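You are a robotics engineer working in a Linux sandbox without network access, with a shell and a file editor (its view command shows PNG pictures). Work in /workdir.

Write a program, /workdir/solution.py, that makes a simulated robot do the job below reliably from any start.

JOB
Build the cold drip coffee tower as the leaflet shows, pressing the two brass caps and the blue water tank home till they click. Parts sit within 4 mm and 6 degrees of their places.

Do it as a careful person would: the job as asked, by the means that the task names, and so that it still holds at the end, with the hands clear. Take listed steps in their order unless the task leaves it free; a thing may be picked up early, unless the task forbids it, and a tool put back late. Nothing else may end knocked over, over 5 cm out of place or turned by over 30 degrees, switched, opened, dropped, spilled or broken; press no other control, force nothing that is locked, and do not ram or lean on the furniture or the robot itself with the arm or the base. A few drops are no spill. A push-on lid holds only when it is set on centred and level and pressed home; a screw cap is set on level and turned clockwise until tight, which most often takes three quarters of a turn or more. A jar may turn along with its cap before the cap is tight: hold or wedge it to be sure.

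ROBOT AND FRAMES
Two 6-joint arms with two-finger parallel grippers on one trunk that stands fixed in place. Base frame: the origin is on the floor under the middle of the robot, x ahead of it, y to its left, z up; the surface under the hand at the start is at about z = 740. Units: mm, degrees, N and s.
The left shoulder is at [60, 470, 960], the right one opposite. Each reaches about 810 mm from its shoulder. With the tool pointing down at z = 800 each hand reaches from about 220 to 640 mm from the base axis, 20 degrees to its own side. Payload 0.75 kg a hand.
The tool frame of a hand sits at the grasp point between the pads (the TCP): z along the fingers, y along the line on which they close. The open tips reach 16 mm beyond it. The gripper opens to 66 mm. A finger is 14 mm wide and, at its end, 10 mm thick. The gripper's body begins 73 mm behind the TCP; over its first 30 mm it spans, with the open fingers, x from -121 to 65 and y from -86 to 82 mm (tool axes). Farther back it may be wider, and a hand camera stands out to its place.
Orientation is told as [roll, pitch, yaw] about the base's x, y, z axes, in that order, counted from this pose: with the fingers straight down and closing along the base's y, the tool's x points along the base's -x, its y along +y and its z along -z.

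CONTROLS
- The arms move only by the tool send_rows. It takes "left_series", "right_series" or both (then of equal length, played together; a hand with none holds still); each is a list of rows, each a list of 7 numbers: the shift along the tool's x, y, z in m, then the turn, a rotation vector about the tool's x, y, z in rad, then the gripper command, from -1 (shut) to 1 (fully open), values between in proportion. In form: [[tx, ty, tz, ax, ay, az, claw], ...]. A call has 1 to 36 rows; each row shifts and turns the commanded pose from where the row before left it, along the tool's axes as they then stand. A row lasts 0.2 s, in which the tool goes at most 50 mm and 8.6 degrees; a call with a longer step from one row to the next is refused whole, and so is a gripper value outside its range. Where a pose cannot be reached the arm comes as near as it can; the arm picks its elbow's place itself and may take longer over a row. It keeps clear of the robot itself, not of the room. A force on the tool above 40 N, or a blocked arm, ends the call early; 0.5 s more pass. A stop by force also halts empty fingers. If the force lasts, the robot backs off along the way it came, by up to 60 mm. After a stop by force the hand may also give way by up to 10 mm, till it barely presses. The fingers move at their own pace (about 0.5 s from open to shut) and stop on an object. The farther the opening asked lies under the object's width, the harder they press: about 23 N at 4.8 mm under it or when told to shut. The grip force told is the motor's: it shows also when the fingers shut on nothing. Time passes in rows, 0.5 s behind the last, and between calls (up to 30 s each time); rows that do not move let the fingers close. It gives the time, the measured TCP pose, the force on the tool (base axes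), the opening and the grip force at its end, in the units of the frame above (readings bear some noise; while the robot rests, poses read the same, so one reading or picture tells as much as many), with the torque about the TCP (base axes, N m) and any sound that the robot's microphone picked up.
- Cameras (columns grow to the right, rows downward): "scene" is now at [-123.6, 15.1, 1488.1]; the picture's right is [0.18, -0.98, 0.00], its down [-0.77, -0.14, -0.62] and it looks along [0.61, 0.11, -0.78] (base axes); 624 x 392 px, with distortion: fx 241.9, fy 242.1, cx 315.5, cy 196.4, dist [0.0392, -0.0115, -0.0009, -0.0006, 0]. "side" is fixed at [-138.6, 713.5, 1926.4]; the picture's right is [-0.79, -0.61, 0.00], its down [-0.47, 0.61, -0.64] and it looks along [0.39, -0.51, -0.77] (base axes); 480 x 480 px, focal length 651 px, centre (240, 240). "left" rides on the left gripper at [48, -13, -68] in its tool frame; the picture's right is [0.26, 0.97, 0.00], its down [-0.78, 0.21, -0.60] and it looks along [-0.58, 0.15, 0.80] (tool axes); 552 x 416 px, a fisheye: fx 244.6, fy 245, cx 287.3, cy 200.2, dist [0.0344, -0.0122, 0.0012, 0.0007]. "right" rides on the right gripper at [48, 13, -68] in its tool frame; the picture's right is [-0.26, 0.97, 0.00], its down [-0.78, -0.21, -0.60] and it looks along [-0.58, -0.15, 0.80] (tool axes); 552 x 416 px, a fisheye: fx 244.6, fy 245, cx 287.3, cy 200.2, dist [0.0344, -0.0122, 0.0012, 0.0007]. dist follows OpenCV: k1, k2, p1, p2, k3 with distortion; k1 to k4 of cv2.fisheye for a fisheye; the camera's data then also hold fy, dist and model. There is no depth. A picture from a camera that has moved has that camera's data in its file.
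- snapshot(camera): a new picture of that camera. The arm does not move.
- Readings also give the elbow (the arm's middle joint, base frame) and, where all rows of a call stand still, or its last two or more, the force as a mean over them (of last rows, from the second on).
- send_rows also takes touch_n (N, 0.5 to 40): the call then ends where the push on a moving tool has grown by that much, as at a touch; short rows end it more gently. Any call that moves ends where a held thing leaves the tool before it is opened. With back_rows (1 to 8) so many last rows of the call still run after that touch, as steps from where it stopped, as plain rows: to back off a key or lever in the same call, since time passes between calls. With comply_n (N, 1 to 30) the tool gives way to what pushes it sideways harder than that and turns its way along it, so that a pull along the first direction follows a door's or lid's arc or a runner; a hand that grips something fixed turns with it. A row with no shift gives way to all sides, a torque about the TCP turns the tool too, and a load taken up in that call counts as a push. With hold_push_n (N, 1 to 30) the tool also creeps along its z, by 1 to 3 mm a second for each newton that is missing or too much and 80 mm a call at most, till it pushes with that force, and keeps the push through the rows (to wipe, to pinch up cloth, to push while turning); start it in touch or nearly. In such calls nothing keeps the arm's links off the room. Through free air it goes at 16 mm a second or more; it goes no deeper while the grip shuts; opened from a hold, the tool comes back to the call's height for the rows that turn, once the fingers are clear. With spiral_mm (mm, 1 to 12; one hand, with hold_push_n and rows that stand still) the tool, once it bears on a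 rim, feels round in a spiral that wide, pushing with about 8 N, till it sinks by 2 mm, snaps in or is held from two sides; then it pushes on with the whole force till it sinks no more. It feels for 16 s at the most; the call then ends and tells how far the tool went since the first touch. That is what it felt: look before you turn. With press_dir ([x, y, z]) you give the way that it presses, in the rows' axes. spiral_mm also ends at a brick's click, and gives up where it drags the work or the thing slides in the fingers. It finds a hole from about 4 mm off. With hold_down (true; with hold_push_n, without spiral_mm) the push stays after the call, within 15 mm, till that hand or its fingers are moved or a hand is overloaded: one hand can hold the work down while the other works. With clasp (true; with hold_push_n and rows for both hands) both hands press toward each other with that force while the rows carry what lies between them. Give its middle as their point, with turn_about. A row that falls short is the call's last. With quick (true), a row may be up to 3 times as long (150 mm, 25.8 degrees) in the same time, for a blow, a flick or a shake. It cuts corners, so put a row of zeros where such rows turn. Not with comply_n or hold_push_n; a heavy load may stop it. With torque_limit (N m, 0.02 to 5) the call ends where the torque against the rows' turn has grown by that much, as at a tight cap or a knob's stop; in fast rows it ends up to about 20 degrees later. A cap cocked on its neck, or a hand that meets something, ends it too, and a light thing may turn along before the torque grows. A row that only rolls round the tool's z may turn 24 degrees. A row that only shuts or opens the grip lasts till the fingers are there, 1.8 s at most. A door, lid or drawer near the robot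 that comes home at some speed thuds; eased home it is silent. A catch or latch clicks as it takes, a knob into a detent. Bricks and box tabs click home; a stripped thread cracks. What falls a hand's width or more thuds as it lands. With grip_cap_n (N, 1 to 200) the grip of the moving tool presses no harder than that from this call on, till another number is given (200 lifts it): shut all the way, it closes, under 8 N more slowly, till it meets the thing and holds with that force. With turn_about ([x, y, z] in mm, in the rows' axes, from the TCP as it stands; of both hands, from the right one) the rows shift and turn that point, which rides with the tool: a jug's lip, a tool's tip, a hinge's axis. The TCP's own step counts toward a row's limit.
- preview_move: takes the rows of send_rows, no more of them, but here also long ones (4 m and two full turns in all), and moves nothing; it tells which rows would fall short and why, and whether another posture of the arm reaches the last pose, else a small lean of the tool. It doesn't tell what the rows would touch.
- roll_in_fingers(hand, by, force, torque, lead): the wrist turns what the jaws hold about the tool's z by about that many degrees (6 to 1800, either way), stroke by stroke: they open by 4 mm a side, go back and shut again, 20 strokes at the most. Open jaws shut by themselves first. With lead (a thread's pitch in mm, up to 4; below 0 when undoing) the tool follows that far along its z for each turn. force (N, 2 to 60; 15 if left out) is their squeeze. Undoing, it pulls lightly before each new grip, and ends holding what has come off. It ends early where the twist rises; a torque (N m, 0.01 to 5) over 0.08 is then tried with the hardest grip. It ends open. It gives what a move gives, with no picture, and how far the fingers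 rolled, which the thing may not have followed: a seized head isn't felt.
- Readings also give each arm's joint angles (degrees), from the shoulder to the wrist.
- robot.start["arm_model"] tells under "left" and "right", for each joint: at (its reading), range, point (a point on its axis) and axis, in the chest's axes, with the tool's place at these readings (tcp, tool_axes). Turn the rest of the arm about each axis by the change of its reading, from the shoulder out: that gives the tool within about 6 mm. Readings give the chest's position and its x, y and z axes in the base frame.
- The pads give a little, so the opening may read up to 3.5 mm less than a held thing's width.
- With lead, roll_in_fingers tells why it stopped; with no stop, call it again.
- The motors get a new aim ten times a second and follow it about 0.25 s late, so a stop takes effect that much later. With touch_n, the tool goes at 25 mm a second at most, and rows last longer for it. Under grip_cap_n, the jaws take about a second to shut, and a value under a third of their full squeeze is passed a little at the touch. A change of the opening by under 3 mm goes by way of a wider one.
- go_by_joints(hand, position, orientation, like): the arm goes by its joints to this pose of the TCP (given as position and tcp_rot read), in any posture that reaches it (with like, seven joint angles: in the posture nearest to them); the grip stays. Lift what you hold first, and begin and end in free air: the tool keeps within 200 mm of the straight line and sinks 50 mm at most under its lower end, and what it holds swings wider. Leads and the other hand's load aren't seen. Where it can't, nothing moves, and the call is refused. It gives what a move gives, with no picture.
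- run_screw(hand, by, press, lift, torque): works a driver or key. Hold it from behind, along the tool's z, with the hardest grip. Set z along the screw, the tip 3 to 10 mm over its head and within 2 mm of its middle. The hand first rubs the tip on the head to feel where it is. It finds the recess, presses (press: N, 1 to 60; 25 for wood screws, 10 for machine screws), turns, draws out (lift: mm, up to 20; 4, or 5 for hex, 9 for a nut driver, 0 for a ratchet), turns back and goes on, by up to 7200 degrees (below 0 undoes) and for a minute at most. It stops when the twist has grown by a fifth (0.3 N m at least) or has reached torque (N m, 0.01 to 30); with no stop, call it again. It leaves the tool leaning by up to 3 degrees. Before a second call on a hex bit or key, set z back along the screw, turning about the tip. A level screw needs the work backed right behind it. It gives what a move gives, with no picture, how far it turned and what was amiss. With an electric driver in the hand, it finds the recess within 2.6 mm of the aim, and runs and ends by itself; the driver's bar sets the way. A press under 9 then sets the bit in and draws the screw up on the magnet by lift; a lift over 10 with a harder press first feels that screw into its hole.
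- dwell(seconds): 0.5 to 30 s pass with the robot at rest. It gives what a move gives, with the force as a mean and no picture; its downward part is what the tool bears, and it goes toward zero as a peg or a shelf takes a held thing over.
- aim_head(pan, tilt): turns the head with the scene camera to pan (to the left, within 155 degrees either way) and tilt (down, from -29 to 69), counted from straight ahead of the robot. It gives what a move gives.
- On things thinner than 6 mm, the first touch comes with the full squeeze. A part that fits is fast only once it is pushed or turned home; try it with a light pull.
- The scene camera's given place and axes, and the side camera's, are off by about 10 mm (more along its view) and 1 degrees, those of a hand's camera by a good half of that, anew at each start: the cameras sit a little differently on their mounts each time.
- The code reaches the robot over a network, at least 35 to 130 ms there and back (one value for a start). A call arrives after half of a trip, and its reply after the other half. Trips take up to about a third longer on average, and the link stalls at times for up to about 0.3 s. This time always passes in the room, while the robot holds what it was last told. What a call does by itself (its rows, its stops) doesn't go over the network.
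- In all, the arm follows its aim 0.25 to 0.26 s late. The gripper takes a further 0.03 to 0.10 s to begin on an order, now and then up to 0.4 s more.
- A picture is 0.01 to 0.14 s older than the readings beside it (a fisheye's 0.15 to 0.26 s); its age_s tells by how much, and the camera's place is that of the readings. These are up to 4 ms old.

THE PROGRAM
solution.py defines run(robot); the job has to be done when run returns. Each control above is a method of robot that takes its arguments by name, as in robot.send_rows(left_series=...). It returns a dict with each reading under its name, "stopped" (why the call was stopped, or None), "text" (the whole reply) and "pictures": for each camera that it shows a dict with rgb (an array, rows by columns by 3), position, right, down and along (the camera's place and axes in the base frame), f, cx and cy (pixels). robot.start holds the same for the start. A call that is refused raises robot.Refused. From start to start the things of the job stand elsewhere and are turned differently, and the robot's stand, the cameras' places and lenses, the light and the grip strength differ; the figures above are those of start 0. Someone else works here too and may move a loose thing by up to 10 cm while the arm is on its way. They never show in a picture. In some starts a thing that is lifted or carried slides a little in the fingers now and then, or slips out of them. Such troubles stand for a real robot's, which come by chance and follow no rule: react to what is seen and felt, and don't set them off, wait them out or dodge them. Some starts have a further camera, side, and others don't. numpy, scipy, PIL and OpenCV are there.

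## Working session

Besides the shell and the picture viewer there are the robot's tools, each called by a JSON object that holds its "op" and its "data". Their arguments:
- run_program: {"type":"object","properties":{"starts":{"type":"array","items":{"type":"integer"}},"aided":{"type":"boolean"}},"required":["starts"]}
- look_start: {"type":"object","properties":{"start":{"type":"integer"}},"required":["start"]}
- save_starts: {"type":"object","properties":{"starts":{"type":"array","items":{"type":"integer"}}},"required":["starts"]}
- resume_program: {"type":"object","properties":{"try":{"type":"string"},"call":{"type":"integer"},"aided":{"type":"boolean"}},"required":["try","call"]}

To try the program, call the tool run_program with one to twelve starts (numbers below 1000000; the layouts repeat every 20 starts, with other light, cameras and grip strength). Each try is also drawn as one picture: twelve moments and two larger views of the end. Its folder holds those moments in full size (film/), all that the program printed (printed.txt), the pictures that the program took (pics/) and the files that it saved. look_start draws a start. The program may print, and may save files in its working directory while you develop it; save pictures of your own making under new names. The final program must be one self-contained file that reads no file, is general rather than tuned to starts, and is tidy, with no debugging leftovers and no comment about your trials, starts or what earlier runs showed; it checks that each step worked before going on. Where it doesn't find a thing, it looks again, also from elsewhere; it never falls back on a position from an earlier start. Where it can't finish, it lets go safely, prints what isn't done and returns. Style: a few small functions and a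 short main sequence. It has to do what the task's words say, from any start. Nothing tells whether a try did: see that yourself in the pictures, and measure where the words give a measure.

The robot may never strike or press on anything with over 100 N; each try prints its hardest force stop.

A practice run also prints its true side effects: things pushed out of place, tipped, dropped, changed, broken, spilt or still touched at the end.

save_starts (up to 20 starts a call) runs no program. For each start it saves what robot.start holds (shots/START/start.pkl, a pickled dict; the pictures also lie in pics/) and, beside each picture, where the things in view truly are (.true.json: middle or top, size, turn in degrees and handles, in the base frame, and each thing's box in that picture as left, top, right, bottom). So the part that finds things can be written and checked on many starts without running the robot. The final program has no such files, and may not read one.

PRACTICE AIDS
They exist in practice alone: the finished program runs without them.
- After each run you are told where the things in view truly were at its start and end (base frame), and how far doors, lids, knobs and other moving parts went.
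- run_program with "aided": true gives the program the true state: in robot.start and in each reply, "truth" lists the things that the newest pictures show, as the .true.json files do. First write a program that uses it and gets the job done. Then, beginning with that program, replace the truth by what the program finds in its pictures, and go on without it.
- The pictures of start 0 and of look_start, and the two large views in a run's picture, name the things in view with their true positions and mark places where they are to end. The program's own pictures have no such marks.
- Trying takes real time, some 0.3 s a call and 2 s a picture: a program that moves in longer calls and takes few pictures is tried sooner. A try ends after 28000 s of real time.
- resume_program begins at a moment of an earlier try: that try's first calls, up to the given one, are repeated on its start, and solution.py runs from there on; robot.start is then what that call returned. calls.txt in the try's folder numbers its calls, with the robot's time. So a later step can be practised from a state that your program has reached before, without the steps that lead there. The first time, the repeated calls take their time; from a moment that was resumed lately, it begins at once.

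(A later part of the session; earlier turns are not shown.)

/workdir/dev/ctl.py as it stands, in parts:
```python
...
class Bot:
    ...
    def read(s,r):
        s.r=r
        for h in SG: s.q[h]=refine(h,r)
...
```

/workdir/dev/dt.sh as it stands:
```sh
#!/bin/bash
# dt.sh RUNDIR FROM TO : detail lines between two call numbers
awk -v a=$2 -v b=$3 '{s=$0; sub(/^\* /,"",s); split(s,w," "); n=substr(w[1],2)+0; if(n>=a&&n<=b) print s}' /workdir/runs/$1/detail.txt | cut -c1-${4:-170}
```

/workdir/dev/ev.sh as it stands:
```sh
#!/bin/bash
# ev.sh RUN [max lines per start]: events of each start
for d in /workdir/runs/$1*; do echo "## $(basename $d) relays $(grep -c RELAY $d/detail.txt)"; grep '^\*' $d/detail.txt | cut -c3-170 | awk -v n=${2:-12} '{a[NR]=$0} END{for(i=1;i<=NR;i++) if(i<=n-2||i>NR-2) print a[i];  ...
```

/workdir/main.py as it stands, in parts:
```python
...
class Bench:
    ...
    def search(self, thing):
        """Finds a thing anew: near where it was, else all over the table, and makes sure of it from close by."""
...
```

{"op": "run_program", "data": {"starts": [325,334,335,340,344,346,347,349,350,352,357,358], "aided": true}}

```text
start 325: the program ran to its end; ended at 1371 s after 739 calls; force stops 0; side effects: none; picture: runs/047_start325/film.png
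truly, at the start (base frame, mm): coffee tower base middle [481.0, -160.0, 759.0], turned 177.0 degrees; dark tower post middle [692.0, 314.0, 811.0], turned -119.0 degrees; pale tower post middle [636.0, 212.0, 802.0], turned -119.0 degrees; dark tower post middle [664.0, 263.0, 811.0], turned -119.0 degrees; pale tower post middle [608.0, 161.0, 802.0], turned -119.0 degrees; dark tower shelf middle [496.0, -399.0, 758.0], turned -79.0 degrees; pale tower shelf middle [585.0, -381.0, 758.0], turned -79.0 degrees; small glass beaker middle [642.0, 23.0, 775.0], turned -4.0 degrees; amber coffee funnel middle [384.0, 60.0, 770.0], turned 152.0 degrees; steel filter disc middle [401.0, 212.0, 754.0], turned -42.0 degrees; white drip dish middle [488.0, 75.0, 748.0], turned 22.0 degrees; brass drip nozzle middle [307.0, -277.0, 757.0], turned -122.0 degrees; wooden tank lid middle [464.0, 298.0, 753.0], turned 67.0 degrees; brass post cap middle [318.0, -137.0, 750.0], turned 56.0 degrees; brass post cap middle [412.0, -13.0, 750.0], turned 51.0 degrees; blue water tank middle [349.0, -477.0, 776.0], turned 12.0 degrees
truly, at the end (base frame, mm): coffee tower base middle [481.0, -160.0, 759.0], turned 177.0 degrees; dark tower post middle [409.0, -156.0, 819.0], turned -108.0 degrees; pale tower post middle [553.0, -163.0, 911.0], turned 170.0 degrees; dark tower post middle [553.0, -163.0, 819.0], turned -131.0 degrees; pale tower post middle [409.0, -156.0, 911.0], turned 162.0 degrees; dark tower shelf middle [481.0, -160.0, 856.0], turned -3.0 degrees; pale tower shelf middle [481.0, -160.0, 945.0], turned -3.0 degrees; small glass beaker middle [481.0, -160.0, 795.0], turned -44.0 degrees; amber coffee funnel middle [482.0, -160.0, 873.0], turned 130.0 degrees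; steel filter disc middle [480.0, -161.0, 880.0], turned -92.0 degrees; white drip dish middle [482.0, -159.0, 904.0], turned 2.0 degrees; brass drip nozzle middle [481.0, -160.0, 948.0], turned -100.0 degrees; wooden tank lid middle [481.0, -159.0, 1033.0], turned 4.0 degrees; brass post cap middle [553.0, -163.0, 960.0], turned 43.0 degrees; brass post cap middle [409.0, -156.0, 960.0], turned 71.0 degrees; blue water tank middle [481.0, -160.0, 991.0], turned 51.0 degrees

start 334: the program ran to its end; ended at 1125 s after 652 calls; force stops 0; side effects: none; picture: runs/047_start334/film.png
truly, at the start (base frame, mm): coffee tower base middle [422.0, -30.0, 759.0], turned 142.0 degrees; dark tower post middle [556.0, 327.0, 811.0], turned -90.0 degrees; pale tower post middle [556.0, 211.0, 802.0], turned -90.0 degrees; dark tower post middle [556.0, 269.0, 811.0], turned -90.0 degrees; pale tower post middle [556.0, 153.0, 802.0], turned -90.0 degrees; dark tower shelf middle [482.0, -367.0, 758.0], turned -84.0 degrees; pale tower shelf middle [572.0, -359.0, 758.0], turned -84.0 degrees; small glass beaker middle [429.0, 132.0, 775.0], turned 141.0 degrees; amber coffee funnel middle [383.0, 279.0, 770.0], turned 36.0 degrees; steel filter disc middle [484.0, 289.0, 754.0], turned 17.0 degrees; white drip dish middle [448.0, 403.0, 748.0], turned 163.0 degrees; brass drip nozzle middle [553.0, -198.0, 757.0], turned 20.0 degrees; wooden tank lid middle [650.0, 247.0, 753.0], turned 72.0 degrees; brass post cap middle [336.0, -215.0, 750.0], turned 61.0 degrees; brass post cap middle [290.0, -188.0, 750.0], turned -75.0 degrees; blue water tank middle [312.0, -373.0, 776.0], turned -23.0 degrees
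truly, at the end (base frame, mm): coffee tower base middle [422.0, -30.0, 759.0], turned 142.0 degrees; dark tower post middle [479.0, -75.0, 819.0], turned -71.0 degrees; pale tower post middle [366.0, 14.0, 911.0], turned -110.0 degrees; dark tower post middle [366.0, 15.0, 819.0], turned -85.0 degrees; pale tower post middle [479.0, -75.0, 911.0], turned -177.0 degrees; dark tower shelf middle [423.0, -30.0, 856.0], turned 142.0 degrees; pale tower shelf middle [423.0, -30.0, 945.0], turned 142.0 degrees; small glass beaker middle [423.0, -31.0, 795.0], turned 136.0 degrees; amber coffee funnel middle [423.0, -31.0, 873.0], turned -12.0 degrees; steel filter disc middle [423.0, -31.0, 880.0], turned -20.0 degrees; white drip dish middle [422.0, -31.0, 904.0], turned 79.0 degrees; brass drip nozzle middle [422.0, -30.0, 948.0], turned 48.0 degrees; wooden tank lid middle [422.0, -30.0, 1033.0], turned 38.0 degrees; brass post cap middle [479.0, -75.0, 960.0], turned 68.0 degrees; brass post cap middle [366.0, 14.0, 960.0], turned -43.0 degrees; blue water tank middle [422.0, -30.0, 991.0], turned 100.0 degrees

start 335: the program ran to its end; ended at 1115 s after 651 calls; force stops 0; side effects: none; picture: runs/047_start335/film.png
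truly, at the start (base frame, mm): coffee tower base middle [476.0, -115.0, 759.0], turned -89.0 degrees; dark tower post middle [509.0, 332.0, 811.0], turned -73.0 degrees; pale tower post middle [542.0, 221.0, 802.0], turned -73.0 degrees; dark tower post middle [525.0, 277.0, 811.0], turned -73.0 degrees; pale tower post middle [558.0, 166.0, 802.0], turned -73.0 degrees; dark tower shelf middle [489.0, -374.0, 758.0], turned -91.0 degrees; pale tower shelf middle [579.0, -376.0, 758.0], turned -91.0 degrees; small glass beaker middle [357.0, 126.0, 775.0], turned 83.0 degrees; amber coffee funnel middle [544.0, 40.0, 770.0], turned 17.0 degrees; steel filter disc middle [398.0, 41.0, 754.0], turned -168.0 degrees; white drip dish middle [695.0, 205.0, 748.0], turned -155.0 degrees; brass drip nozzle middle [336.0, -147.0, 757.0], turned 15.0 degrees; wooden tank lid middle [454.0, 424.0, 753.0], turned 78.0 degrees; brass post cap middle [340.0, -207.0, 750.0], turned 48.0 degrees; brass post cap middle [289.0, -361.0, 750.0], turned -148.0 degrees; blue water tank middle [395.0, -476.0, 776.0], turned -13.0 degrees
truly, at the end (base frame, mm): coffee tower base middle [476.0, -115.0, 759.0], turned -89.0 degrees; dark tower post middle [476.0, -43.0, 819.0], turned -85.0 degrees; pale tower post middle [476.0, -43.0, 911.0], turned -61.0 degrees; dark tower post middle [478.0, -187.0, 819.0], turned -109.0 degrees; pale tower post middle [478.0, -187.0, 911.0], turned -112.0 degrees; dark tower shelf middle [477.0, -115.0, 856.0], turned -89.0 degrees; pale tower shelf middle [476.0, -115.0, 945.0], turned -89.0 degrees; small glass beaker middle [477.0, -114.0, 795.0], turned 57.0 degrees; amber coffee funnel middle [478.0, -116.0, 873.0], turned 31.0 degrees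; steel filter disc middle [477.0, -115.0, 880.0], turned -148.0 degrees; white drip dish middle [479.0, -117.0, 904.0], turned -167.0 degrees; brass drip nozzle middle [476.0, -116.0, 948.0], turned -4.0 degrees; wooden tank lid middle [475.0, -117.0, 1033.0], turned 170.0 degrees; brass post cap middle [476.0, -43.0, 960.0], turned 13.0 degrees; brass post cap middle [478.0, -187.0, 960.0], turned -144.0 degrees; blue water tank middle [476.0, -116.0, 991.0], turned 27.0 degrees

start 340: the program ran to its end; ended at 1151 s after 652 calls; force stops 0; side effects: none; picture: runs/047_start340/film.png
truly, at the start (base frame, mm): coffee tower base middle [426.0, -60.0, 759.0], turned -90.0 degrees; dark tower post middle [630.0, 231.0, 811.0], turned -80.0 degrees; pale tower post middle [650.0, 117.0, 802.0], turned -80.0 degrees; dark tower post middle [640.0, 174.0, 811.0], turned -80.0 degrees; pale tower post middle [660.0, 60.0, 802.0], turned -80.0 degrees; dark tower shelf middle [504.0, -349.0, 758.0], turned -90.0 degrees; pale tower shelf middle [594.0, -349.0, 758.0], turned -90.0 degrees; small glass beaker middle [313.0, -185.0, 775.0], turned 157.0 degrees; amber coffee funnel middle [355.0, 420.0, 770.0], turned -51.0 degrees; steel filter disc middle [348.0, 276.0, 754.0], turned -102.0 degrees; white drip dish middle [535.0, 8.0, 748.0], turned 24.0 degrees; brass drip nozzle middle [358.0, -313.0, 753.0], turned 148.0 degrees; wooden tank lid middle [553.0, 127.0, 753.0], turned -175.0 degrees; brass post cap middle [310.0, -64.0, 750.0], turned -24.0 degrees; brass post cap middle [596.0, -111.0, 750.0], turned 174.0 degrees; blue water tank middle [272.0, -365.0, 768.0], turned -112.0 degrees
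truly, at the end (base frame, mm): coffee tower base middle [426.0, -60.0, 759.0], turned -90.0 degrees; dark tower post middle [426.0, -132.0, 819.0], turned -128.0 degrees; pale tower post middle [426.0, -132.0, 911.0], turned -116.0 degrees; dark tower post middle [426.0, 12.0, 819.0], turned -97.0 degrees; pale tower post middle [426.0, 12.0, 911.0], turned -163.0 degrees; dark tower shelf middle [426.0, -60.0, 856.0], turned -90.0 degrees; pale tower shelf middle [426.0, -60.0, 945.0], turned -90.0 degrees; small glass beaker middle [426.0, -60.0, 795.0], turned 153.0 degrees; amber coffee funnel middle [427.0, -60.0, 873.0], turned 175.0 degrees; steel filter disc middle [428.0, -61.0, 880.0], turned 143.0 degrees; white drip dish middle [427.0, -62.0, 904.0], turned 64.0 degrees; brass drip nozzle middle [425.0, -60.0, 948.0], turned 74.0 degrees; wooden tank lid middle [424.0, -61.0, 1033.0], turned 123.0 degrees; brass post cap middle [426.0, -132.0, 960.0], turned -106.0 degrees; brass post cap middle [426.0, 12.0, 960.0], turned 178.0 degrees; blue water tank middle [425.0, -60.0, 991.0], turned -169.0 degrees

start 344: the program ran to its end; ended at 1239 s after 655 calls; force stops 0; side effects: none; picture: runs/047_start344/film.png
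truly, at the start (base frame, mm): coffee tower base middle [452.0, -145.0, 759.0], turned -23.0 degrees; dark tower post middle [622.0, 316.0, 811.0], turned -92.0 degrees; pale tower post middle [619.0, 200.0, 802.0], turned -92.0 degrees; dark tower post middle [621.0, 258.0, 811.0], turned -92.0 degrees; pale tower post middle [617.0, 142.0, 802.0], turned -92.0 degrees; dark tower shelf middle [498.0, -365.0, 758.0], turned -97.0 degrees; pale tower shelf middle [588.0, -376.0, 758.0], turned -97.0 degrees; small glass beaker middle [355.0, 316.0, 775.0], turned -78.0 degrees; amber coffee funnel middle [440.0, 261.0, 770.0], turned -170.0 degrees; steel filter disc middle [483.0, 65.0, 754.0], turned 10.0 degrees; white drip dish middle [634.0, -44.0, 748.0], turned 25.0 degrees; brass drip nozzle middle [305.0, -307.0, 757.0], turned -115.0 degrees; wooden tank lid middle [421.0, 159.0, 753.0], turned -180.0 degrees; brass post cap middle [307.0, -373.0, 750.0], turned 45.0 degrees; brass post cap middle [333.0, -13.0, 750.0], turned -130.0 degrees; blue water tank middle [284.0, -468.0, 768.0], turned 107.0 degrees
truly, at the end (base frame, mm): coffee tower base middle [452.0, -145.0, 759.0], turned -23.0 degrees; dark tower post middle [386.0, -117.0, 819.0], turned -116.0 degrees; pale tower post middle [386.0, -117.0, 911.0], turned -117.0 degrees; dark tower post middle [518.0, -173.0, 819.0], turned -129.0 degrees; pale tower post middle [519.0, -173.0, 911.0], turned -156.0 degrees; dark tower shelf middle [452.0, -144.0, 856.0], turned 157.0 degrees; pale tower shelf middle [453.0, -145.0, 945.0], turned 157.0 degrees; small glass beaker middle [453.0, -146.0, 795.0], turned 149.0 degrees; amber coffee funnel middle [452.0, -145.0, 873.0], turned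 49.0 degrees; steel filter disc middle [453.0, -144.0, 880.0], turned -4.0 degrees; white drip dish middle [453.0, -145.0, 904.0], turned 60.0 degrees; brass drip nozzle middle [453.0, -145.0, 948.0], turned -110.0 degrees; wooden tank lid middle [452.0, -145.0, 1033.0], turned 164.0 degrees; brass post cap middle [519.0, -173.0, 960.0], turned 124.0 degrees; brass post cap middle [386.0, -117.0, 960.0], turned -144.0 degrees; blue water tank middle [453.0, -145.0, 991.0], turned 109.0 degrees

start 346: the program ran to its end; ended at 1143 s after 624 calls; force stops 0; side effects: none; picture: runs/047_start346/film.png
truly, at the start (base frame, mm): coffee tower base middle [428.0, -21.0, 759.0], turned -85.0 degrees; dark tower post middle [483.0, 314.0, 811.0], turned -89.0 degrees; pale tower post middle [485.0, 198.0, 802.0], turned -89.0 degrees; dark tower post middle [484.0, 256.0, 811.0], turned -89.0 degrees; pale tower post middle [486.0, 140.0, 802.0], turned -89.0 degrees; dark tower shelf middle [489.0, -366.0, 758.0], turned -96.0 degrees; pale tower shelf middle [578.0, -375.0, 758.0], turned -96.0 degrees; small glass beaker middle [579.0, 43.0, 775.0], turned 31.0 degrees; amber coffee funnel middle [386.0, 157.0, 770.0], turned 57.0 degrees; steel filter disc middle [335.0, 409.0, 754.0], turned 61.0 degrees; white drip dish middle [636.0, 233.0, 748.0], turned 168.0 degrees; brass drip nozzle middle [304.0, -86.0, 757.0], turned 102.0 degrees; wooden tank lid middle [467.0, 443.0, 753.0], turned -12.0 degrees; brass post cap middle [323.0, 79.0, 750.0], turned -162.0 degrees; brass post cap middle [401.0, -430.0, 750.0], turned -22.0 degrees; blue water tank middle [285.0, -369.0, 768.0], turned -33.0 degrees
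truly, at the end (base frame, mm): coffee tower base middle [428.0, -21.0, 759.0], turned -85.0 degrees; dark tower post middle [434.0, -93.0, 819.0], turned -72.0 degrees; pale tower post middle [434.0, -93.0, 911.0], turned -32.0 degrees; dark tower post middle [422.0, 51.0, 819.0], turned -86.0 degrees; pale tower post middle [422.0, 51.0, 911.0], turned -93.0 degrees; dark tower shelf middle [428.0, -21.0, 856.0], turned -85.0 degrees; pale tower shelf middle [428.0, -20.0, 945.0], turned -85.0 degrees; small glass beaker middle [427.0, -22.0, 795.0], turned 23.0 degrees; amber coffee funnel middle [427.0, -22.0, 873.0], turned 44.0 degrees; steel filter disc middle [427.0, -21.0, 880.0], turned -72.0 degrees; white drip dish middle [427.0, -22.0, 904.0], turned 139.0 degrees; brass drip nozzle middle [428.0, -20.0, 948.0], turned 94.0 degrees; wooden tank lid middle [430.0, -19.0, 1033.0], turned -147.0 degrees; brass post cap middle [422.0, 51.0, 960.0], turned -113.0 degrees; brass post cap middle [434.0, -93.0, 960.0], turned -6.0 degrees; blue water tank middle [428.0, -20.0, 991.0], turned 146.0 degrees

start 347: the program ran to its end; ended at 1236 s after 669 calls; force stops 0; side effects: none; picture: runs/047_start347/film.png
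truly, at the start (base frame, mm): coffee tower base middle [457.0, -102.0, 759.0], turned -162.0 degrees; dark tower post middle [485.0, 223.0, 811.0], turned -125.0 degrees; pale tower post middle [419.0, 128.0, 802.0], turned -125.0 degrees; dark tower post middle [452.0, 175.0, 811.0], turned -125.0 degrees; pale tower post middle [386.0, 80.0, 802.0], turned -125.0 degrees; dark tower shelf middle [496.0, -371.0, 758.0], turned -92.0 degrees; pale tower shelf middle [586.0, -374.0, 758.0], turned -92.0 degrees; small glass beaker middle [598.0, 172.0, 775.0], turned -78.0 degrees; amber coffee funnel middle [296.0, -33.0, 770.0], turned 93.0 degrees; steel filter disc middle [578.0, 358.0, 754.0], turned 108.0 degrees; white drip dish middle [638.0, 61.0, 748.0], turned -53.0 degrees; brass drip nozzle middle [302.0, -421.0, 757.0], turned -179.0 degrees; wooden tank lid middle [410.0, 324.0, 753.0], turned 91.0 degrees; brass post cap middle [427.0, 11.0, 750.0], turned 162.0 degrees; brass post cap middle [558.0, 55.0, 750.0], turned 35.0 degrees; blue water tank middle [391.0, -484.0, 776.0], turned 73.0 degrees
truly, at the end (base frame, mm): coffee tower base middle [457.0, -102.0, 759.0], turned -162.0 degrees; dark tower post middle [389.0, -125.0, 819.0], turned -93.0 degrees; pale tower post middle [525.0, -80.0, 911.0], turned -160.0 degrees; dark tower post middle [526.0, -80.0, 819.0], turned -55.0 degrees; pale tower post middle [389.0, -124.0, 911.0], turned -136.0 degrees; dark tower shelf middle [458.0, -103.0, 856.0], turned -162.0 degrees; pale tower shelf middle [458.0, -102.0, 945.0], turned -162.0 degrees; small glass beaker middle [456.0, -103.0, 795.0], turned -43.0 degrees; amber coffee funnel middle [458.0, -103.0, 873.0], turned 48.0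 degrees; steel filter disc middle [456.0, -103.0, 880.0], turned 50.0 degrees; white drip dish middle [459.0, -104.0, 904.0], turned -69.0 degrees; brass drip nozzle middle [458.0, -103.0, 948.0], turned -148.0 degrees; wooden tank lid middle [457.0, -103.0, 1033.0], turned -179.0 degrees; brass post cap middle [389.0, -124.0, 960.0], turned -150.0 degrees; brass post cap middle [525.0, -80.0, 960.0], turned 62.0 degrees; blue water tank middle [458.0, -103.0, 991.0], turned 116.0 degrees

start 349: the program ran to its end; ended at 1188 s after 679 calls; force stops 0; side effects: none; picture: runs/047_start349/film.png
truly, at the start (base frame, mm): coffee tower base middle [473.0, -77.0, 759.0], turned -179.0 degrees; dark tower post middle [384.0, 205.0, 811.0], turned -89.0 degrees; pale tower post middle [387.0, 89.0, 802.0], turned -89.0 degrees; dark tower post middle [386.0, 147.0, 811.0], turned -89.0 degrees; pale tower post middle [389.0, 31.0, 802.0], turned -89.0 degrees; dark tower shelf middle [457.0, -479.0, 758.0], turned -97.0 degrees; pale tower shelf middle [546.0, -490.0, 758.0], turned -97.0 degrees; small glass beaker middle [283.0, 196.0, 775.0], turned 116.0 degrees; amber coffee funnel middle [306.0, 54.0, 770.0], turned -128.0 degrees; steel filter disc middle [436.0, 328.0, 754.0], turned -37.0 degrees; white drip dish middle [616.0, 188.0, 748.0], turned -97.0 degrees; brass drip nozzle middle [533.0, -222.0, 757.0], turned 171.0 degrees; wooden tank lid middle [264.0, -69.0, 753.0], turned 73.0 degrees; brass post cap middle [295.0, -181.0, 750.0], turned 147.0 degrees; brass post cap middle [402.0, -335.0, 750.0], turned 92.0 degrees; blue water tank middle [428.0, -264.0, 776.0], turned -16.0 degrees
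truly, at the end (base frame, mm): coffee tower base middle [473.0, -77.0, 759.0], turned -179.0 degrees; dark tower post middle [546.0, -76.0, 819.0], turned -5.0 degrees; pale tower post middle [401.0, -77.0, 911.0], turned -97.0 degrees; dark tower post middle [402.0, -78.0, 819.0], turned -93.0 degrees; pale tower post middle [545.0, -76.0, 911.0], turned -70.0 degrees; dark tower shelf middle [474.0, -77.0, 856.0], turned -180.0 degrees; pale tower shelf middle [474.0, -76.0, 945.0], turned -179.0 degrees; small glass beaker middle [475.0, -76.0, 795.0], turned 152.0 degrees; amber coffee funnel middle [475.0, -76.0, 873.0], turned -134.0 degrees; steel filter disc middle [474.0, -77.0, 880.0], turned -114.0 degrees; white drip dish middle [475.0, -77.0, 904.0], turned -159.0 degrees; brass drip nozzle middle [474.0, -75.0, 948.0], turned 67.0 degrees; wooden tank lid middle [475.0, -76.0, 1033.0], turned 16.0 degrees; brass post cap middle [401.0, -77.0, 960.0], turned 126.0 degrees; brass post cap middle [545.0, -76.0, 960.0], turned 18.0 degrees; blue water tank middle [474.0, -75.0, 991.0], turned -11.0 degrees

start 350: the program ran to its end; ended at 995 s after 568 calls; force stops 0; side effects: none; picture: runs/047_start350/film.png
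truly, at the start (base frame, mm): coffee tower base middle [384.0, -84.0, 759.0], turned 34.0 degrees; dark tower post middle [570.0, 326.0, 811.0], turned -90.0 degrees; pale tower post middle [570.0, 210.0, 802.0], turned -90.0 degrees; dark tower post middle [570.0, 268.0, 811.0], turned -90.0 degrees; pale tower post middle [570.0, 152.0, 802.0], turned -90.0 degrees; dark tower shelf middle [503.0, -358.0, 758.0], turned -89.0 degrees; pale tower shelf middle [593.0, -357.0, 758.0], turned -89.0 degrees; small glass beaker middle [379.0, 316.0, 775.0], turned 123.0 degrees; amber coffee funnel middle [365.0, 129.0, 770.0], turned -30.0 degrees; steel filter disc middle [451.0, 99.0, 754.0], turned -20.0 degrees; white drip dish middle [547.0, 81.0, 748.0], turned 88.0 degrees; brass drip nozzle middle [485.0, -225.0, 757.0], turned 165.0 degrees; wooden tank lid middle [676.0, 200.0, 753.0], turned 129.0 degrees; brass post cap middle [564.0, -11.0, 750.0], turned -91.0 degrees; brass post cap middle [350.0, -224.0, 750.0], turned 23.0 degrees; blue water tank middle [329.0, -361.0, 776.0], turned 105.0 degrees
truly, at the end (base frame, mm): coffee tower base middle [384.0, -84.0, 759.0], turned 34.0 degrees; dark tower post middle [443.0, -44.0, 819.0], turned -118.0 degrees; pale tower post middle [443.0, -44.0, 911.0], turned -105.0 degrees; dark tower post middle [324.0, -124.0, 819.0], turned -111.0 degrees; pale tower post middle [324.0, -125.0, 911.0], turned -105.0 degrees; dark tower shelf middle [385.0, -84.0, 856.0], turned -146.0 degrees; pale tower shelf middle [384.0, -85.0, 945.0], turned -146.0 degrees; small glass beaker middle [383.0, -84.0, 795.0], turned 159.0 degrees; amber coffee funnel middle [385.0, -86.0, 873.0], turned -46.0 degrees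; steel filter disc middle [385.0, -87.0, 880.0], turned -20.0 degrees; white drip dish middle [385.0, -86.0, 904.0], turned 26.0 degrees; brass drip nozzle middle [383.0, -85.0, 948.0], turned -176.0 degrees; wooden tank lid middle [384.0, -85.0, 1033.0], turned 110.0 degrees; brass post cap middle [324.0, -125.0, 960.0], turned -103.0 degrees; brass post cap middle [443.0, -44.0, 960.0], turned 12.0 degrees; blue water tank middle [383.0, -85.0, 991.0], turned 132.0 degrees

start 352: the program ran to its end; ended at 1329 s after 761 calls; force stops 0; side effects: none; picture: runs/047_start352/film.png
truly, at the start (base frame, mm): coffee tower base middle [400.0, 14.0, 759.0], turned -130.0 degrees; dark tower post middle [527.0, 366.0, 811.0], turned -90.0 degrees; pale tower post middle [526.0, 250.0, 802.0], turned -90.0 degrees; dark tower post middle [527.0, 308.0, 811.0], turned -90.0 degrees; pale tower post middle [526.0, 192.0, 802.0], turned -90.0 degrees; dark tower shelf middle [503.0, -321.0, 758.0], turned -95.0 degrees; pale tower shelf middle [593.0, -329.0, 758.0], turned -95.0 degrees; small glass beaker middle [665.0, 59.0, 775.0], turned -82.0 degrees; amber coffee funnel middle [574.0, 29.0, 770.0], turned 34.0 degrees; steel filter disc middle [340.0, 428.0, 754.0], turned 94.0 degrees; white drip dish middle [354.0, 238.0, 748.0], turned 85.0 degrees; brass drip nozzle middle [507.0, -165.0, 757.0], turned 76.0 degrees; wooden tank lid middle [675.0, 165.0, 753.0], turned -6.0 degrees; brass post cap middle [355.0, -465.0, 750.0], turned 113.0 degrees; brass post cap middle [451.0, -151.0, 750.0], turned -63.0 degrees; blue water tank middle [349.0, -211.0, 776.0], turned -65.0 degrees
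truly, at the end (base frame, mm): coffee tower base middle [400.0, 14.0, 759.0], turned -130.0 degrees; dark tower post middle [446.0, 69.0, 819.0], turned -117.0 degrees; pale tower post middle [446.0, 69.0, 911.0], turned -120.0 degrees; dark tower post middle [354.0, -41.0, 819.0], turned -125.0 degrees; pale tower post middle [354.0, -42.0, 911.0], turned -138.0 degrees; dark tower shelf middle [400.0, 14.0, 856.0], turned -130.0 degrees; pale tower shelf middle [400.0, 15.0, 945.0], turned -130.0 degrees; small glass beaker middle [401.0, 14.0, 795.0], turned -13.0 degrees; amber coffee funnel middle [401.0, 14.0, 873.0], turned 98.0 degrees; steel filter disc middle [402.0, 14.0, 880.0], turned 24.0 degrees; white drip dish middle [401.0, 14.0, 904.0], turned 87.0 degrees; brass drip nozzle middle [400.0, 15.0, 948.0], turned 26.0 degrees; wooden tank lid middle [401.0, 14.0, 1033.0], turned -33.0 degrees; brass post cap middle [446.0, 69.0, 960.0], turned -79.0 degrees; brass post cap middle [354.0, -42.0, 960.0], turned -36.0 degrees; blue water tank middle [400.0, 15.0, 991.0], turned -115.0 degrees

start 357: the program ran to its end; ended at 1378 s after 747 calls; force stops 0; side effects: none; picture: runs/047_start357/film.png
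truly, at the start (base frame, mm): coffee tower base middle [500.0, -135.0, 759.0], turned -180.0 degrees; dark tower post middle [657.0, 242.0, 811.0], turned -73.0 degrees; pale tower post middle [691.0, 131.0, 802.0], turned -73.0 degrees; dark tower post middle [674.0, 187.0, 811.0], turned -73.0 degrees; pale tower post middle [708.0, 76.0, 802.0], turned -73.0 degrees; dark tower shelf middle [497.0, -353.0, 758.0], turned -91.0 degrees; pale tower shelf middle [587.0, -354.0, 758.0], turned -91.0 degrees; small glass beaker middle [321.0, -118.0, 775.0], turned 83.0 degrees; amber coffee funnel middle [402.0, 274.0, 770.0], turned 119.0 degrees; steel filter disc middle [528.0, 173.0, 754.0], turned 35.0 degrees; white drip dish middle [295.0, 311.0, 748.0], turned -18.0 degrees; brass drip nozzle middle [339.0, 29.0, 757.0], turned 7.0 degrees; wooden tank lid middle [655.0, 427.0, 753.0], turned 44.0 degrees; brass post cap middle [424.0, -232.0, 750.0], turned 8.0 degrees; brass post cap middle [604.0, 5.0, 750.0], turned 170.0 degrees; blue water tank middle [326.0, -409.0, 776.0], turned -38.0 degrees
truly, at the end (base frame, mm): coffee tower base middle [500.0, -135.0, 759.0], turned -180.0 degrees; dark tower post middle [572.0, -134.0, 819.0], turned -139.0 degrees; pale tower post middle [573.0, -134.0, 911.0], turned -74.0 degrees; dark tower post middle [428.0, -135.0, 819.0], turned -101.0 degrees; pale tower post middle [428.0, -136.0, 911.0], turned -69.0 degrees; dark tower shelf middle [501.0, -134.0, 856.0], turned -180.0 degrees; pale tower shelf middle [500.0, -134.0, 945.0], turned -180.0 degrees; small glass beaker middle [501.0, -134.0, 795.0], turned 65.0 degrees; amber coffee funnel middle [502.0, -134.0, 873.0], turned -35.0 degrees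; steel filter disc middle [502.0, -134.0, 880.0], turned 7.0 degrees; white drip dish middle [503.0, -134.0, 904.0], turned -142.0 degrees; brass drip nozzle middle [501.0, -134.0, 948.0], turned -13.0 degrees; wooden tank lid middle [500.0, -133.0, 1033.0], turned -39.0 degrees; brass post cap middle [573.0, -134.0, 960.0], turned -103.0 degrees; brass post cap middle [428.0, -136.0, 960.0], turned 139.0 degrees; blue water tank middle [501.0, -134.0, 991.0], turned -77.0 degrees

start 358: the program ran to its end; ended at 1152 s after 612 calls; force stops 0; side effects: none; picture: runs/047_start358/film.png
truly, at the start (base frame, mm): coffee tower base middle [446.0, -71.0, 759.0], turned 14.0 degrees; dark tower post middle [642.0, 202.0, 811.0], turned -94.0 degrees; pale tower post middle [633.0, 87.0, 802.0], turned -94.0 degrees; dark tower post middle [638.0, 144.0, 811.0], turned -94.0 degrees; pale tower post middle [629.0, 29.0, 802.0], turned -94.0 degrees; dark tower shelf middle [490.0, -394.0, 758.0], turned -87.0 degrees; pale tower shelf middle [580.0, -390.0, 758.0], turned -87.0 degrees; small glass beaker middle [422.0, 350.0, 775.0], turned -96.0 degrees; amber coffee funnel middle [410.0, 77.0, 770.0], turned -83.0 degrees; steel filter disc middle [347.0, 299.0, 754.0], turned -8.0 degrees; white drip dish middle [653.0, 299.0, 748.0], turned -124.0 degrees; brass drip nozzle middle [411.0, -528.0, 757.0], turned 18.0 degrees; wooden tank lid middle [550.0, 86.0, 753.0], turned 95.0 degrees; brass post cap middle [284.0, -371.0, 750.0], turned 105.0 degrees; brass post cap middle [322.0, -276.0, 750.0], turned -6.0 degrees; blue water tank middle [326.0, -364.0, 773.0], turned 94.0 degrees
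truly, at the end (base frame, mm): coffee tower base middle [446.0, -71.0, 759.0], turned 14.0 degrees; dark tower post middle [516.0, -53.0, 819.0], turned -135.0 degrees; pale tower post middle [516.0, -53.0, 911.0], turned -106.0 degrees; dark tower post middle [376.0, -88.0, 819.0], turned -94.0 degrees; pale tower post middle [376.0, -88.0, 911.0], turned -101.0 degrees; dark tower shelf middle [446.0, -70.0, 856.0], turned -166.0 degrees; pale tower shelf middle [446.0, -71.0, 945.0], turned -166.0 degrees; small glass beaker middle [447.0, -71.0, 795.0], turned 156.0 degrees; amber coffee funnel middle [447.0, -70.0, 873.0], turned -97.0 degrees; steel filter disc middle [447.0, -70.0, 880.0], turned -126.0 degrees; white drip dish middle [447.0, -71.0, 904.0], turned -167.0 degrees; brass drip nozzle middle [446.0, -70.0, 948.0], turned 155.0 degrees; wooden tank lid middle [445.0, -71.0, 1033.0], turned 42.0 degrees; brass post cap middle [376.0, -88.0, 960.0], turned 129.0 degrees; brass post cap middle [516.0, -53.0, 960.0], turned 94.0 degrees; blue water tank middle [446.0, -70.0, 991.0], turned -31.0 degrees
```

```bash
cd /workdir; cp -r src src_047; for d in runs/047*; do echo "$d snaps $(grep -c 'heard: .*snap' $d/detail.txt) $(grep -h -E 'FOUND|SURVEY' $d/detail.txt | cut -d' ' -f2- | tr '\n' ' ')"; done | cut -c1-230; dev/ev.sh 047 | cut -c1-190
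```

```text
runs/047_start325 snaps 3 FOUND base [2. 3.7 -0.] errors [1 1 12 12 7 13 1 14 1 1 2 1 1 14 1] SURVEY base [0.6 2.1 -0.] errors [1 0 1 2 1 1 1 0 1 1 0 1 1 1 3] 
runs/047_start334 snaps 3 FOUND base [6. 1.2 -0.] errors [1 2 3 4 1 2 4 3 1 1 0 2 3 2 2] SURVEY base [5.4 1.9 -0.] errors [1 1 1 2 1 1 3 3 1 1 1 2 1 2 2] 
runs/047_start335 snaps 3 FOUND base [4.3 1.9 -0.] errors [1 1 4 3 2 1 2 6 1 1 1 1 0 1 1] SURVEY base [4.5 1.9 -0.] errors [1 1 5 3 3 2 3 7 1 1 2 1 3 2 3] 
runs/047_start340 snaps 3 FOUND base [5.4 4.9 -0.] errors [1 2 1 2 2 1 2 2 2 1 1 6 3 1 1] SURVEY base [6.1 4.6 -0.] errors [2 2 3 3 2 2 1 2 2 1 2 5 2 3 0] 
runs/047_start344 snaps 3 FOUND base [-1.6 0.8 -0.] errors [1 1 2 15 2 2 1 1 2 0 1 2 4 3 2] SURVEY base [-1.4 0.4 -0.] errors [1 2 2 2 2 1 1 1 1 0 1 1 2 1 1] 
runs/047_start346 snaps 3 FOUND base [-3.7 3.4 -0.] errors [1 2 2 2 0 0 2 2 1 1 2 1 2 2 1] SURVEY base [-3.4 2.6 -0.] errors [1 2 1 1 0 0 2 2 1 1 1 0 2 2 2] 
runs/047_start347 snaps 3 FOUND base [0.7 7.4 -0.] errors [3 3 2 4 2 2 3 7 5 1 3 3 5 15 242] SURVEY base [3.2 5.7 -0.] errors [1 1 4 4 3 2 3 6 2 1 2 2 3 7 5] 
runs/047_start349 snaps 3 FOUND base [5.4 3.4 -0.] errors [1 2 4 7 2 2 8 1 1 0 1 2 1 9 4] SURVEY base [3.3 4.8 -0.] errors [3 3 3 3 2 2 3 2 1 3 2 3 2 5 6] 
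runs/047_start350 snaps 3 FOUND base [0.2 1.9 -0.] errors [1 2 3 6 2 2 1 3 1 1 1 1 2 2 3] SURVEY base [0.3 0.6 -0.] errors [2 2 3 4 2 2 1 3 1 1 1 1 1 1 3] 
runs/047_start352 snaps 3 FOUND base [-4.4 2.5 -0.] errors [1 2 4 4 2 2 2 3 2 2 2 2 0 4 2] SURVEY base [-4.7 2.2 -0.] errors [2 1 3 3 2 2 1 1 1 1 2 1 1 4 4] 
runs/047_start357 snaps 3 FOUND base [2.9 -0.1 -0.] errors [2 3 3 3 3 3 6 5 1 1 1 8 1 1 0] SURVEY base [2.7 -2. -0.] errors [2 2 3 3 2 3 2 1 1 1 1 1 2 1 1] 
runs/047_start358 snaps 3 FOUND base [2.5 -0. -0.] errors [2 3 2 4 1 2 5 1 4 3 5 2 5 3 2] SURVEY base [3.2 -0.5 -0.] errors [3 3 3 4 2 3 2 1 4 3 3 1 4 2 2] 
## 047_start325 relays 4
c84 found pale post e[-0.5 3.6 0.] lean 0.0/0 foot 12
c92 found cap e[0.6 2.2 0.] lean 0.0/0 foot 0
c100 found filter e[1.9 2.6 0.] lean 0.0/0 foot 0
c739 END looks 282 t1370.9 wall 1620 cpu 126 mem 517
## 047_start334 relays 0
c543 L212 check l j0.2/0.0 cap 0.72/45 d14.9/36.6 e[22.5 -4.4 -10.1] lean 37.0/0 foot 210 off [-12.4 -2.2 -8.] mis 48.4
c652 END looks 247 t1124.6 wall 1406 cpu 103 mem 441
## 047_start335 relays 2
c651 END looks 245 t1115.0 wall 1418 cpu 100 mem 467
## 047_start340 relays 0
c81 found nozzle e[3.7 2.6 0.] lean 46.4/50 foot -14
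c90 found tank e[6.1 3.8 1.6] lean 87.7/90 foot -6
c652 END looks 238 t1150.9 wall 1444 cpu 112 mem 479
## 047_start344 relays 3
c83 found tank e[-2.9 0.7 1.1] lean 90.2/90 foot -12
c655 END looks 246 t1238.5 wall 1500 cpu 109 mem 554
## 047_start346 relays 0
c81 found tank e[-2.4 1.3 1.3] lean 90.5/90 foot -12
c239 MOVED filter [335. 409. 754.] -> [373. 475. 754.] tilt 0
c239 PRINT filter: it is not where it was
c257 found filter e[-3.4 3.1 0.] lean 0.0/0 foot 0
c624 END looks 227 t1142.7 wall 1368 cpu 104 mem 474
## 047_start347 relays 1
c81 found filter e[-1.2 11.8 0.] lean 0.0/0 foot 0
c110 found beaker e[-0.5 9.3 0.] lean 0.0/0 foot 0
c314 MOVED filter [312. -4. 754.] -> [305. 80. 754.] tilt 0
c314 PRINT filter: it is not where it was
c331 found filter e[2.3 3.8 0.] lean 0.0/0 foot 0
c669 END looks 254 t1236.4 wall 1461 cpu 114 mem 553
## 047_start349 relays 0
c270 PRINT filter: the place is out of reach
c396 L157 take r j0.1/0.0 pale post 0.77/273 d12.3/1.0 e[0. 4.8 -0.] lean 1.0/1 foot 50 rel [6.8 0.1 10.8] [0. -0.8 -0.4] op 19.2 F[-1. -0. -6.]
c573 TEXT stopped in row 7 (right hand): the held thing left the tool; the commanded pose is now the measured one
c574 PRINT nozzle: stopped in row 7 (right hand): the held thing left the tool; the commanded pose is now the measured one
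c578 MOVED nozzle [533. -222. 757.] -> [517. -216. 753.] tilt 50
c584 found nozzle e[3.3 6.5 -0.1] lean 47.1/50 foot -16
c679 END looks 248 t1187.5 wall 1478 cpu 110 mem 519
## 047_start350 relays 0
c568 END looks 222 t994.6 wall 1264 cpu 97 mem 598
## 047_start352 relays 1
c607 MOVED nozzle [507. -165. 757.] -> [585. -227. 757.] tilt 180
c607 PRINT nozzle: it is not where it was
c625 found nozzle e[-2.8 1.6 0.2] lean 179.3/180 foot 0
c761 END looks 281 t1329.3 wall 1615 cpu 121 mem 514
## 047_start357 relays 4
c80 found pale post e[4.8 -3.8 0.] lean 0.0/0 foot 12
c88 found pale post e[5. -3.2 0.] lean 0.0/0 foot 12
c97 found filter e[4.2 -2.2 0.] lean 0.0/0 foot 0
c278 L114 check r j0.2/0.0 funnel 0.65/91 d16.1/0.7 e[10.4 11. 3.] lean 1.0/0 foot 103 off [-7.1 -13.1 3.] mis 14.9
c278 PRINT funnel: it does not sit right
c285 L115 come_over r j0.8/0.1 funnel 0.83/255 d15.5/1.2 e[2.8 -3.2 1.9] lean 0.3/0 foot 103 rel [24. -7.4 39.1] [-0.1 -1.2 0.1]
c285 PRINT funnel: it is not where it was
c747 END looks 285 t1377.6 wall 1624 cpu 129 mem 526
## 047_start358 relays 1
c82 found cap e[-0.9 1.2 0.] lean 0.0/0 foot 0
c90 found tank e[0.4 1.4 1.6] lean 41.0/39 foot -16
c98 found filter e[4. 1. 0.] lean 0.0/0 foot 0
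c612 END looks 231 t1151.6 wall 1412 cpu 107 mem 542
```

```bash
cd /workdir; dev/dt.sh runs/047_start349 235 290 170; dev/dt.sh runs/047_start357 270 310 170; cd dev; python3 st.py 047 | tail -18
```

```text
beaker       n 12 take calls 11 set calls 23 max 46 attempts [11  1] pre [0.5 0.8] post [0.8 1.7]
dark post    n 24 take calls 12 set calls 20 max 41 attempts [23  1] pre [0.5 0.8] post [0.5 0.8]
dark post*   n  4 take calls 10 set calls 19 max 23 attempts [4] pre [0.5 0.5] post [0.8 1.1]
dark shelf   n 12 take calls 11 set calls 22 max 27 attempts [12] pre [0.6 0.7] post [0.8 1.1]
funnel       n 13 take calls 12 set calls 20 max 27 attempts [13] pre [0.4 0.7] post [0.8 1.2]
filter*      n  3 take calls 13 set calls 17 max 18 attempts [3] pre [0.5 0.6] post [0.7 0.8]
filter       n 13 take calls 12 set calls 20 max 26 attempts [13] pre [0.6 0.8] post [0.9 1.6]
dish         n 12 take calls 12 set calls 19 max 24 attempts [12] pre [0.6 0.8] post [0.8 1.1]
pale post    n 24 take calls 12 set calls 20 max 34 attempts [24] pre [0.5 0.9] post [0.6 1. ]
pale post*   n  4 take calls 12 set calls 18 max 19 attempts [4] pre [0.6 0.6] post [0.9 1.3]
pale shelf   n 12 take calls 12 set calls 36 max 77 attempts [12] pre [0.4 0.6] post [0.8 1.6]
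cap          n 24 take calls 11 set calls 27 max 85 attempts [21  2  0  0  1] pre [0.4 0.7] post [0.6 1.3]
nozzle       n 12 take calls 11 set calls 23 max 30 attempts [12] pre [0.5 0.7] post [1.  1.6]
tank         n 12 take calls 11 set calls 22 max 29 attempts [12] pre [0.3 0.6] post [0.4 0.7]
lid*         n  2 take calls 12 set calls 20 max 22 attempts [2] pre [0.6 0.8] post [0.5 0.7]
lid          n 12 take calls 12 set calls 19 max 22 attempts [12] pre [0.5 0.8] post [0.7 1.3]
dish*        n  1 take calls 13 set calls 18 max 18 attempts [1] pre [0.1 0.1] post [0.8 0.8]
tank*        n  1 take calls 11 set calls 18 max 18 attempts [1] pre [0.3 0.3] post [0.9 0.9]awk: fatal: cannot open file `/workdir/runs/runs/047_start349/detail.txt' for reading: No such file or directory
awk: fatal: cannot open file `/workdir/runs/runs/047_start357/detail.txt' for reading: No such file or directory
```

```bash
cd /workdir; dev/dt.sh 047_start349 235 290 170; dev/dt.sh 047_start357 270 310 170
```

```text
c235 L97 grip r j0.9/0.1 funnel 0.75/331 d0.3/0.0 e[0. 3.3 -0.1] lean 0.1/0 foot 0 rel [-1.2 -0.4 -1.5] [-0.3 -0.5 0.1]
c238 L98 take r j0.8/0.1 funnel 0.80/327 d1.0/0.3 e[0.4 3.3 -0.3] lean 0.1/0 foot 43 rel [-1.7 0. -3.1] [-0.2 -0.7 0.] op 51.1 F[-0. -1. -6.]
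c243 L99 change_view r j0.8/0.3 funnel 0.82/332 d1.0/0.2 e[1.8 5. 1.3] lean 0.2/0 foot 142 off [0.1 -0.5 40.3] mis 0.6 op 50.9 F[-2. -2. 0.]
c244 L100 change_view l j1.9/0.0 funnel 0.52/198 d0.4/0.1 e[1.9 5.1 0.9] lean 0.3/0 foot 142 off [0.1 -0.4 39.9] mis 0.4
c246 L101 line_up r j0.2/0.1 funnel 0.82/325 d0.2/0.1 e[2.6 5.7 0.7] lean 0.2/0 foot 126 off [-0.6 -0.4 23.7] mis 0.7 op 50.9 F[2. 1. 3.]
c247 L102 line_up l j0.1/0.0 funnel 0.47/181 d0.2/0.0 e[2.7 5.8 0.5] lean 0.2/0 foot 126 off [-0.6 -0.3 23.5] mis 0.6
c249 L103 enter r j0.2/0.0 funnel 0.83/309 d0.1/0.0 e[2.1 5.5 0.5] lean 0.3/0 foot 113 off [-1. 0.4 10.5] mis 1.1 op 50.9 F[2. 1. 4.]
c251 L104 seat r j1.1/0.1 funnel 0.84/276 d0.9/0.2 e[2. 4.9 0.7] lean 0.9/1 foot 103 off [-1. 1.7 0.7] mis 2.0 op 50.9 F[4. 3. 11.]
c255 L105 check r j0.7/0.1 funnel 0.77/204 d0.7/0.1 e[2.9 6.2 0.1] lean 1.0/0 foot 103 off [-1.2 1.7 0.1] mis 2.1
c256 L106 check l j0.1/0.0 funnel 0.61/110 d0.5/0.2 e[2.6 6. 0.3] lean 0.8/0 foot 103 off [-1.2 1.3 0.4] mis 1.7
c256 == filter t465.6 cpu65
c256 take filter left cost 8.5 at [434.4 335.7 740.4] lean 0 hand tilt 30/30
c262 L107 come_over l j1.4/0.0 filter 0.72/170 d0.9/0.0 e[-1.1 7. 0.4] lean 0.0/0 foot 0 rel [-18.8 -0.7 28.3] [0.2 -0.1 -0.] op 33.9 F[2. -0. 3.]
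c264 L108 grip l j0.2/0.0 filter 0.74/202 d0.0/0.0 e[-1.1 7. 0.4] lean 0.0/0 foot 0 rel [0. 0.1 -0.1] [-0. -0.2 -0.] op 33.9 F[-11. 4. 4.]
c267 L109 take l j0.0/0.0 filter 0.61/141 d0.5/0.6 e[-2.3 7. 0.5] lean 0.2/1 foot 31 rel [1.5 0.1 0.7] [-0. -0.5 0.] op 10.5 F[-2. 1. -6.]
c270 PRINT filter: the place is out of reach
c272 L110 recover l j1.7/0.3 filter 0.78/159 d2.2/0.2 e[2.2 4. 2.2] lean 3.9/4 foot 234 op 10.5 F[14. -15. 3.]
c278 L111 change_view l j1.7/0.3 filter 0.75/163 d1.4/0.3 e[1.6 4. 1.1] lean 0.1/1 foot 42 off [-2.7 0.6 43.1] mis 2.8 op 10.5 F[-5. 12. 1.]
c279 L112 change_view r j1.5/0.3 filter 0.53/64 d1.0/0.0 e[1.7 4. 0.1] lean 0.1/1 foot 42 off [-2.8 0.6 42.1] mis 2.9
c281 L113 line_up l j0.2/0.1 filter 0.77/150 d0.3/0.1 e[1.2 4.1 -0.3] lean 0.2/1 foot 21 off [-0.1 -0.2 21.7] mis 0.2 op 10.5 F[-7. 17. 2.]
c282 L114 line_up r j0.3/0.0 filter 0.45/62 d0.0/0.1 e[1.2 4.2 -0.3] lean 0.2/1 foot 21 off [-0.1 -0.2 21.7] mis 0.2
c284 L115 enter l j0.3/0.0 filter 0.79/144 d0.4/0.1 e[2. 3.8 0.6] lean 0.4/0 foot 9 off [-1.2 1.1 9.6] mis 1.6 op 10.5 F[-4. 10. 3.]
c286 L116 seat l j0.5/0.0 filter 0.80/142 d0.3/0.6 e[1.5 3.5 0.3] lean 0.1/0 foot 0 off [-1.9 2.2 0.3] mis 2.9 op 10.5 F[-7. 17. 5.]
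c290 L117 check l j0.5/0.0 filter 0.78/136 d0.1/0.2 e[1. 3.2 0.1] lean 0.1/0 foot 0 off [-2.5 2.4 0.1] mis 3.5 op 16.4 F[-2. 4. -4.]
c271 L111 enter l j0.3/0.1 funnel 0.79/224 d0.3/0.1 e[3. -2.4 0.2] lean 0.5/1 foot 113 off [-0.1 0.2 11.2] mis 0.2 op 50.4 F[3. -3. 4.]
c273 L112 seat l j0.4/0.0 funnel 0.80/153 d0.4/0.1 e[2.1 -1.7 0.6] lean 0.7/1 foot 103 off [-0.3 0.5 0.6] mis 0.6 op 50.4 F[3. -2. 4.]
c277 L113 check l j0.4/0.1 funnel 0.61/274 d0.6/0.3 e[3.1 -3.3 0.4] lean 0.5/0 foot 103 off [-0.2 1.1 0.4] mis 1.1
c278 L114 check r j0.2/0.0 funnel 0.65/91 d16.1/0.7 e[10.4 11. 3.] lean 1.0/0 foot 103 off [-7.1 -13.1 3.] mis 14.9
c278 PRINT funnel: it does not sit right
c280 take funnel right cost 0.0 at [509.9 -124.3 846.] lean 1 hand tilt 13/14
c285 L115 come_over r j0.8/0.1 funnel 0.83/255 d15.5/1.2 e[2.8 -3.2 1.9] lean 0.3/0 foot 103 rel [24. -7.4 39.1] [-0.1 -1.2 0.1]
c285 PRINT funnel: it is not where it was
c287 take funnel right cost 0.0 at [502.8 -138. 844.9] lean 0 hand tilt 14/14
c291 L116 come_over r j0.1/0.0 funnel 0.79/213 d0.7/0.4 e[3.1 -3.2 1.4] lean 0.6/0 foot 103 rel [11.4 -1.4 43.3] [0.1 -0.1 0.2]
c293 L117 come_over r j0.0/0.0 funnel 0.78/232 d0.4/0.2 e[3.2 -3.1 1.] lean 0.8/0 foot 103 rel [11.4 -0.2 43.5] [0.2 -0.2 0.]
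c295 L118 grip r j0.2/0.0 funnel 0.77/286 d0.2/0.2 e[3.3 -3.1 0.9] lean 0.5/0 foot 103 rel [-0.4 0.6 1.5] [-0.1 0.2 0.2]
c298 L119 take r j0.1/0.0 funnel 0.79/326 d0.5/0.2 e[2.6 -2.9 1.] lean 0.3/0 foot 146 rel [-0.7 0. 1.1] [-0.1 0.6 0.2] op 50.9 F[0. -0. -6.]
c303 L120 change_view r j0.3/0.0 funnel 0.77/323 d0.3/0.1 e[3. -2.4 0.7] lean 0.3/0 foot 141 off [1. 0.2 38.7] mis 1.0 op 50.7 F[-3. -3. 0.]
c304 L121 change_view l j1.0/0.2 funnel 0.54/203 d0.4/0.3 e[3.1 -2.4 0.3] lean 0.5/0 foot 141 off [1. 0.3 38.3] mis 1.1
c306 L122 line_up r j0.3/0.0 funnel 0.78/325 d0.4/0.1 e[3.4 -2.5 0.4] lean 0.3/0 foot 126 off [-0.5 0.1 23.4] mis 0.5 op 50.7 F[3. 2. 3.]
c307 L123 line_up l j0.3/0.0 funnel 0.47/181 d0.2/0.1 e[3.4 -3.6 0.4] lean 0.2/0 foot 125 off [-0.4 0.1 23.4] mis 0.4
c309 L124 enter r j0.2/0.0 funnel 0.77/325 d0.3/0.1 e[3.2 -2.8 1.1] lean 0.3/0 foot 113 off [-0.2 0.6 11.1] mis 0.6 op 50.7 F[1. -0. 3.]
```

```bash
cd /workdir; grep -l CRASH runs/0[34]*/detail.txt | head; python3 - <<'E'
import glob,re,numpy as np,collections
n=0; C=collections.Counter(); seen=set()
for d in sorted(glob.glob('/workdir/runs/0[2-4]*/detail.txt')):
    L=open(d).read().split('\n'); st=d.split('/')[-2][4:]
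    if len(L)<100: continue
    n+=st not in seen; cur=None
    for l in L:
        m=re.search(r'take (.*?) (left|right) cost',l)
        if m and 'L' not in l.split()[1]: cur=m[1]
        m=re.search(r'MOVED (.*?) \[(.*?)\] -> \[(.*?)\] tilt (\d+)',l)
        if m:
            a,b=np.array(m[2].split(),float),np.array(m[3].split(),float)
            if np.linalg.norm(a-b)>25 and st not in seen and a[2]<830: print(st,l.split()[1],m[1],'while taking',cur,int(np.linalg.norm((a-b)[:2])),'dz',b[2]-a[2],'tilt',m[4])
    seen.add(st)
print(n)
E
```

```text
runs/032_start243/detail.txt
start205 c261 beaker while taking beaker 64 dz 0.0 tilt 0
start220 c310 funnel while taking filter 168 dz 29.0 tilt 18
start220 c310 filter while taking filter 174 dz 31.0 tilt 18
start220 c313 funnel while taking filter 361 dz 203.0 tilt 12
start220 c313 filter while taking filter 357 dz 204.0 tilt 12
start220 c354 funnel while taking filter 131 dz 28.0 tilt 8
start220 c354 filter while taking filter 135 dz 29.0 tilt 8
start231 c43 dish while taking dish 61 dz 0.0 tilt 0
start243 c216 funnel while taking funnel 85 dz 0.0 tilt 0
start247 c296 dish while taking dish 51 dz 0.0 tilt 0
start267 c43 beaker while taking beaker 59 dz 0.0 tilt 0
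start278 c205 filter while taking filter 76 dz 0.0 tilt 0
start289 c61 beaker while taking beaker 72 dz 0.0 tilt 0
start294 c218 funnel while taking funnel 47 dz -4.0 tilt 90
start303 c43 beaker while taking beaker 72 dz 0.0 tilt 0
start313 c580 cap while taking cap 65 dz 0.0 tilt 0
start315 c422 nozzle while taking cap 70 dz 0.0 tilt 180
start316 c51 beaker while taking beaker 60 dz 0.0 tilt 0
start322 c191 funnel while taking funnel 66 dz 0.0 tilt 0
start338 c188 funnel while taking funnel 68 dz 0.0 tilt 0
start346 c239 filter while taking filter 76 dz 0.0 tilt 0
start347 c314 filter while taking filter 84 dz 0.0 tilt 0
start352 c607 nozzle while taking nozzle 99 dz 0.0 tilt 180
72
```

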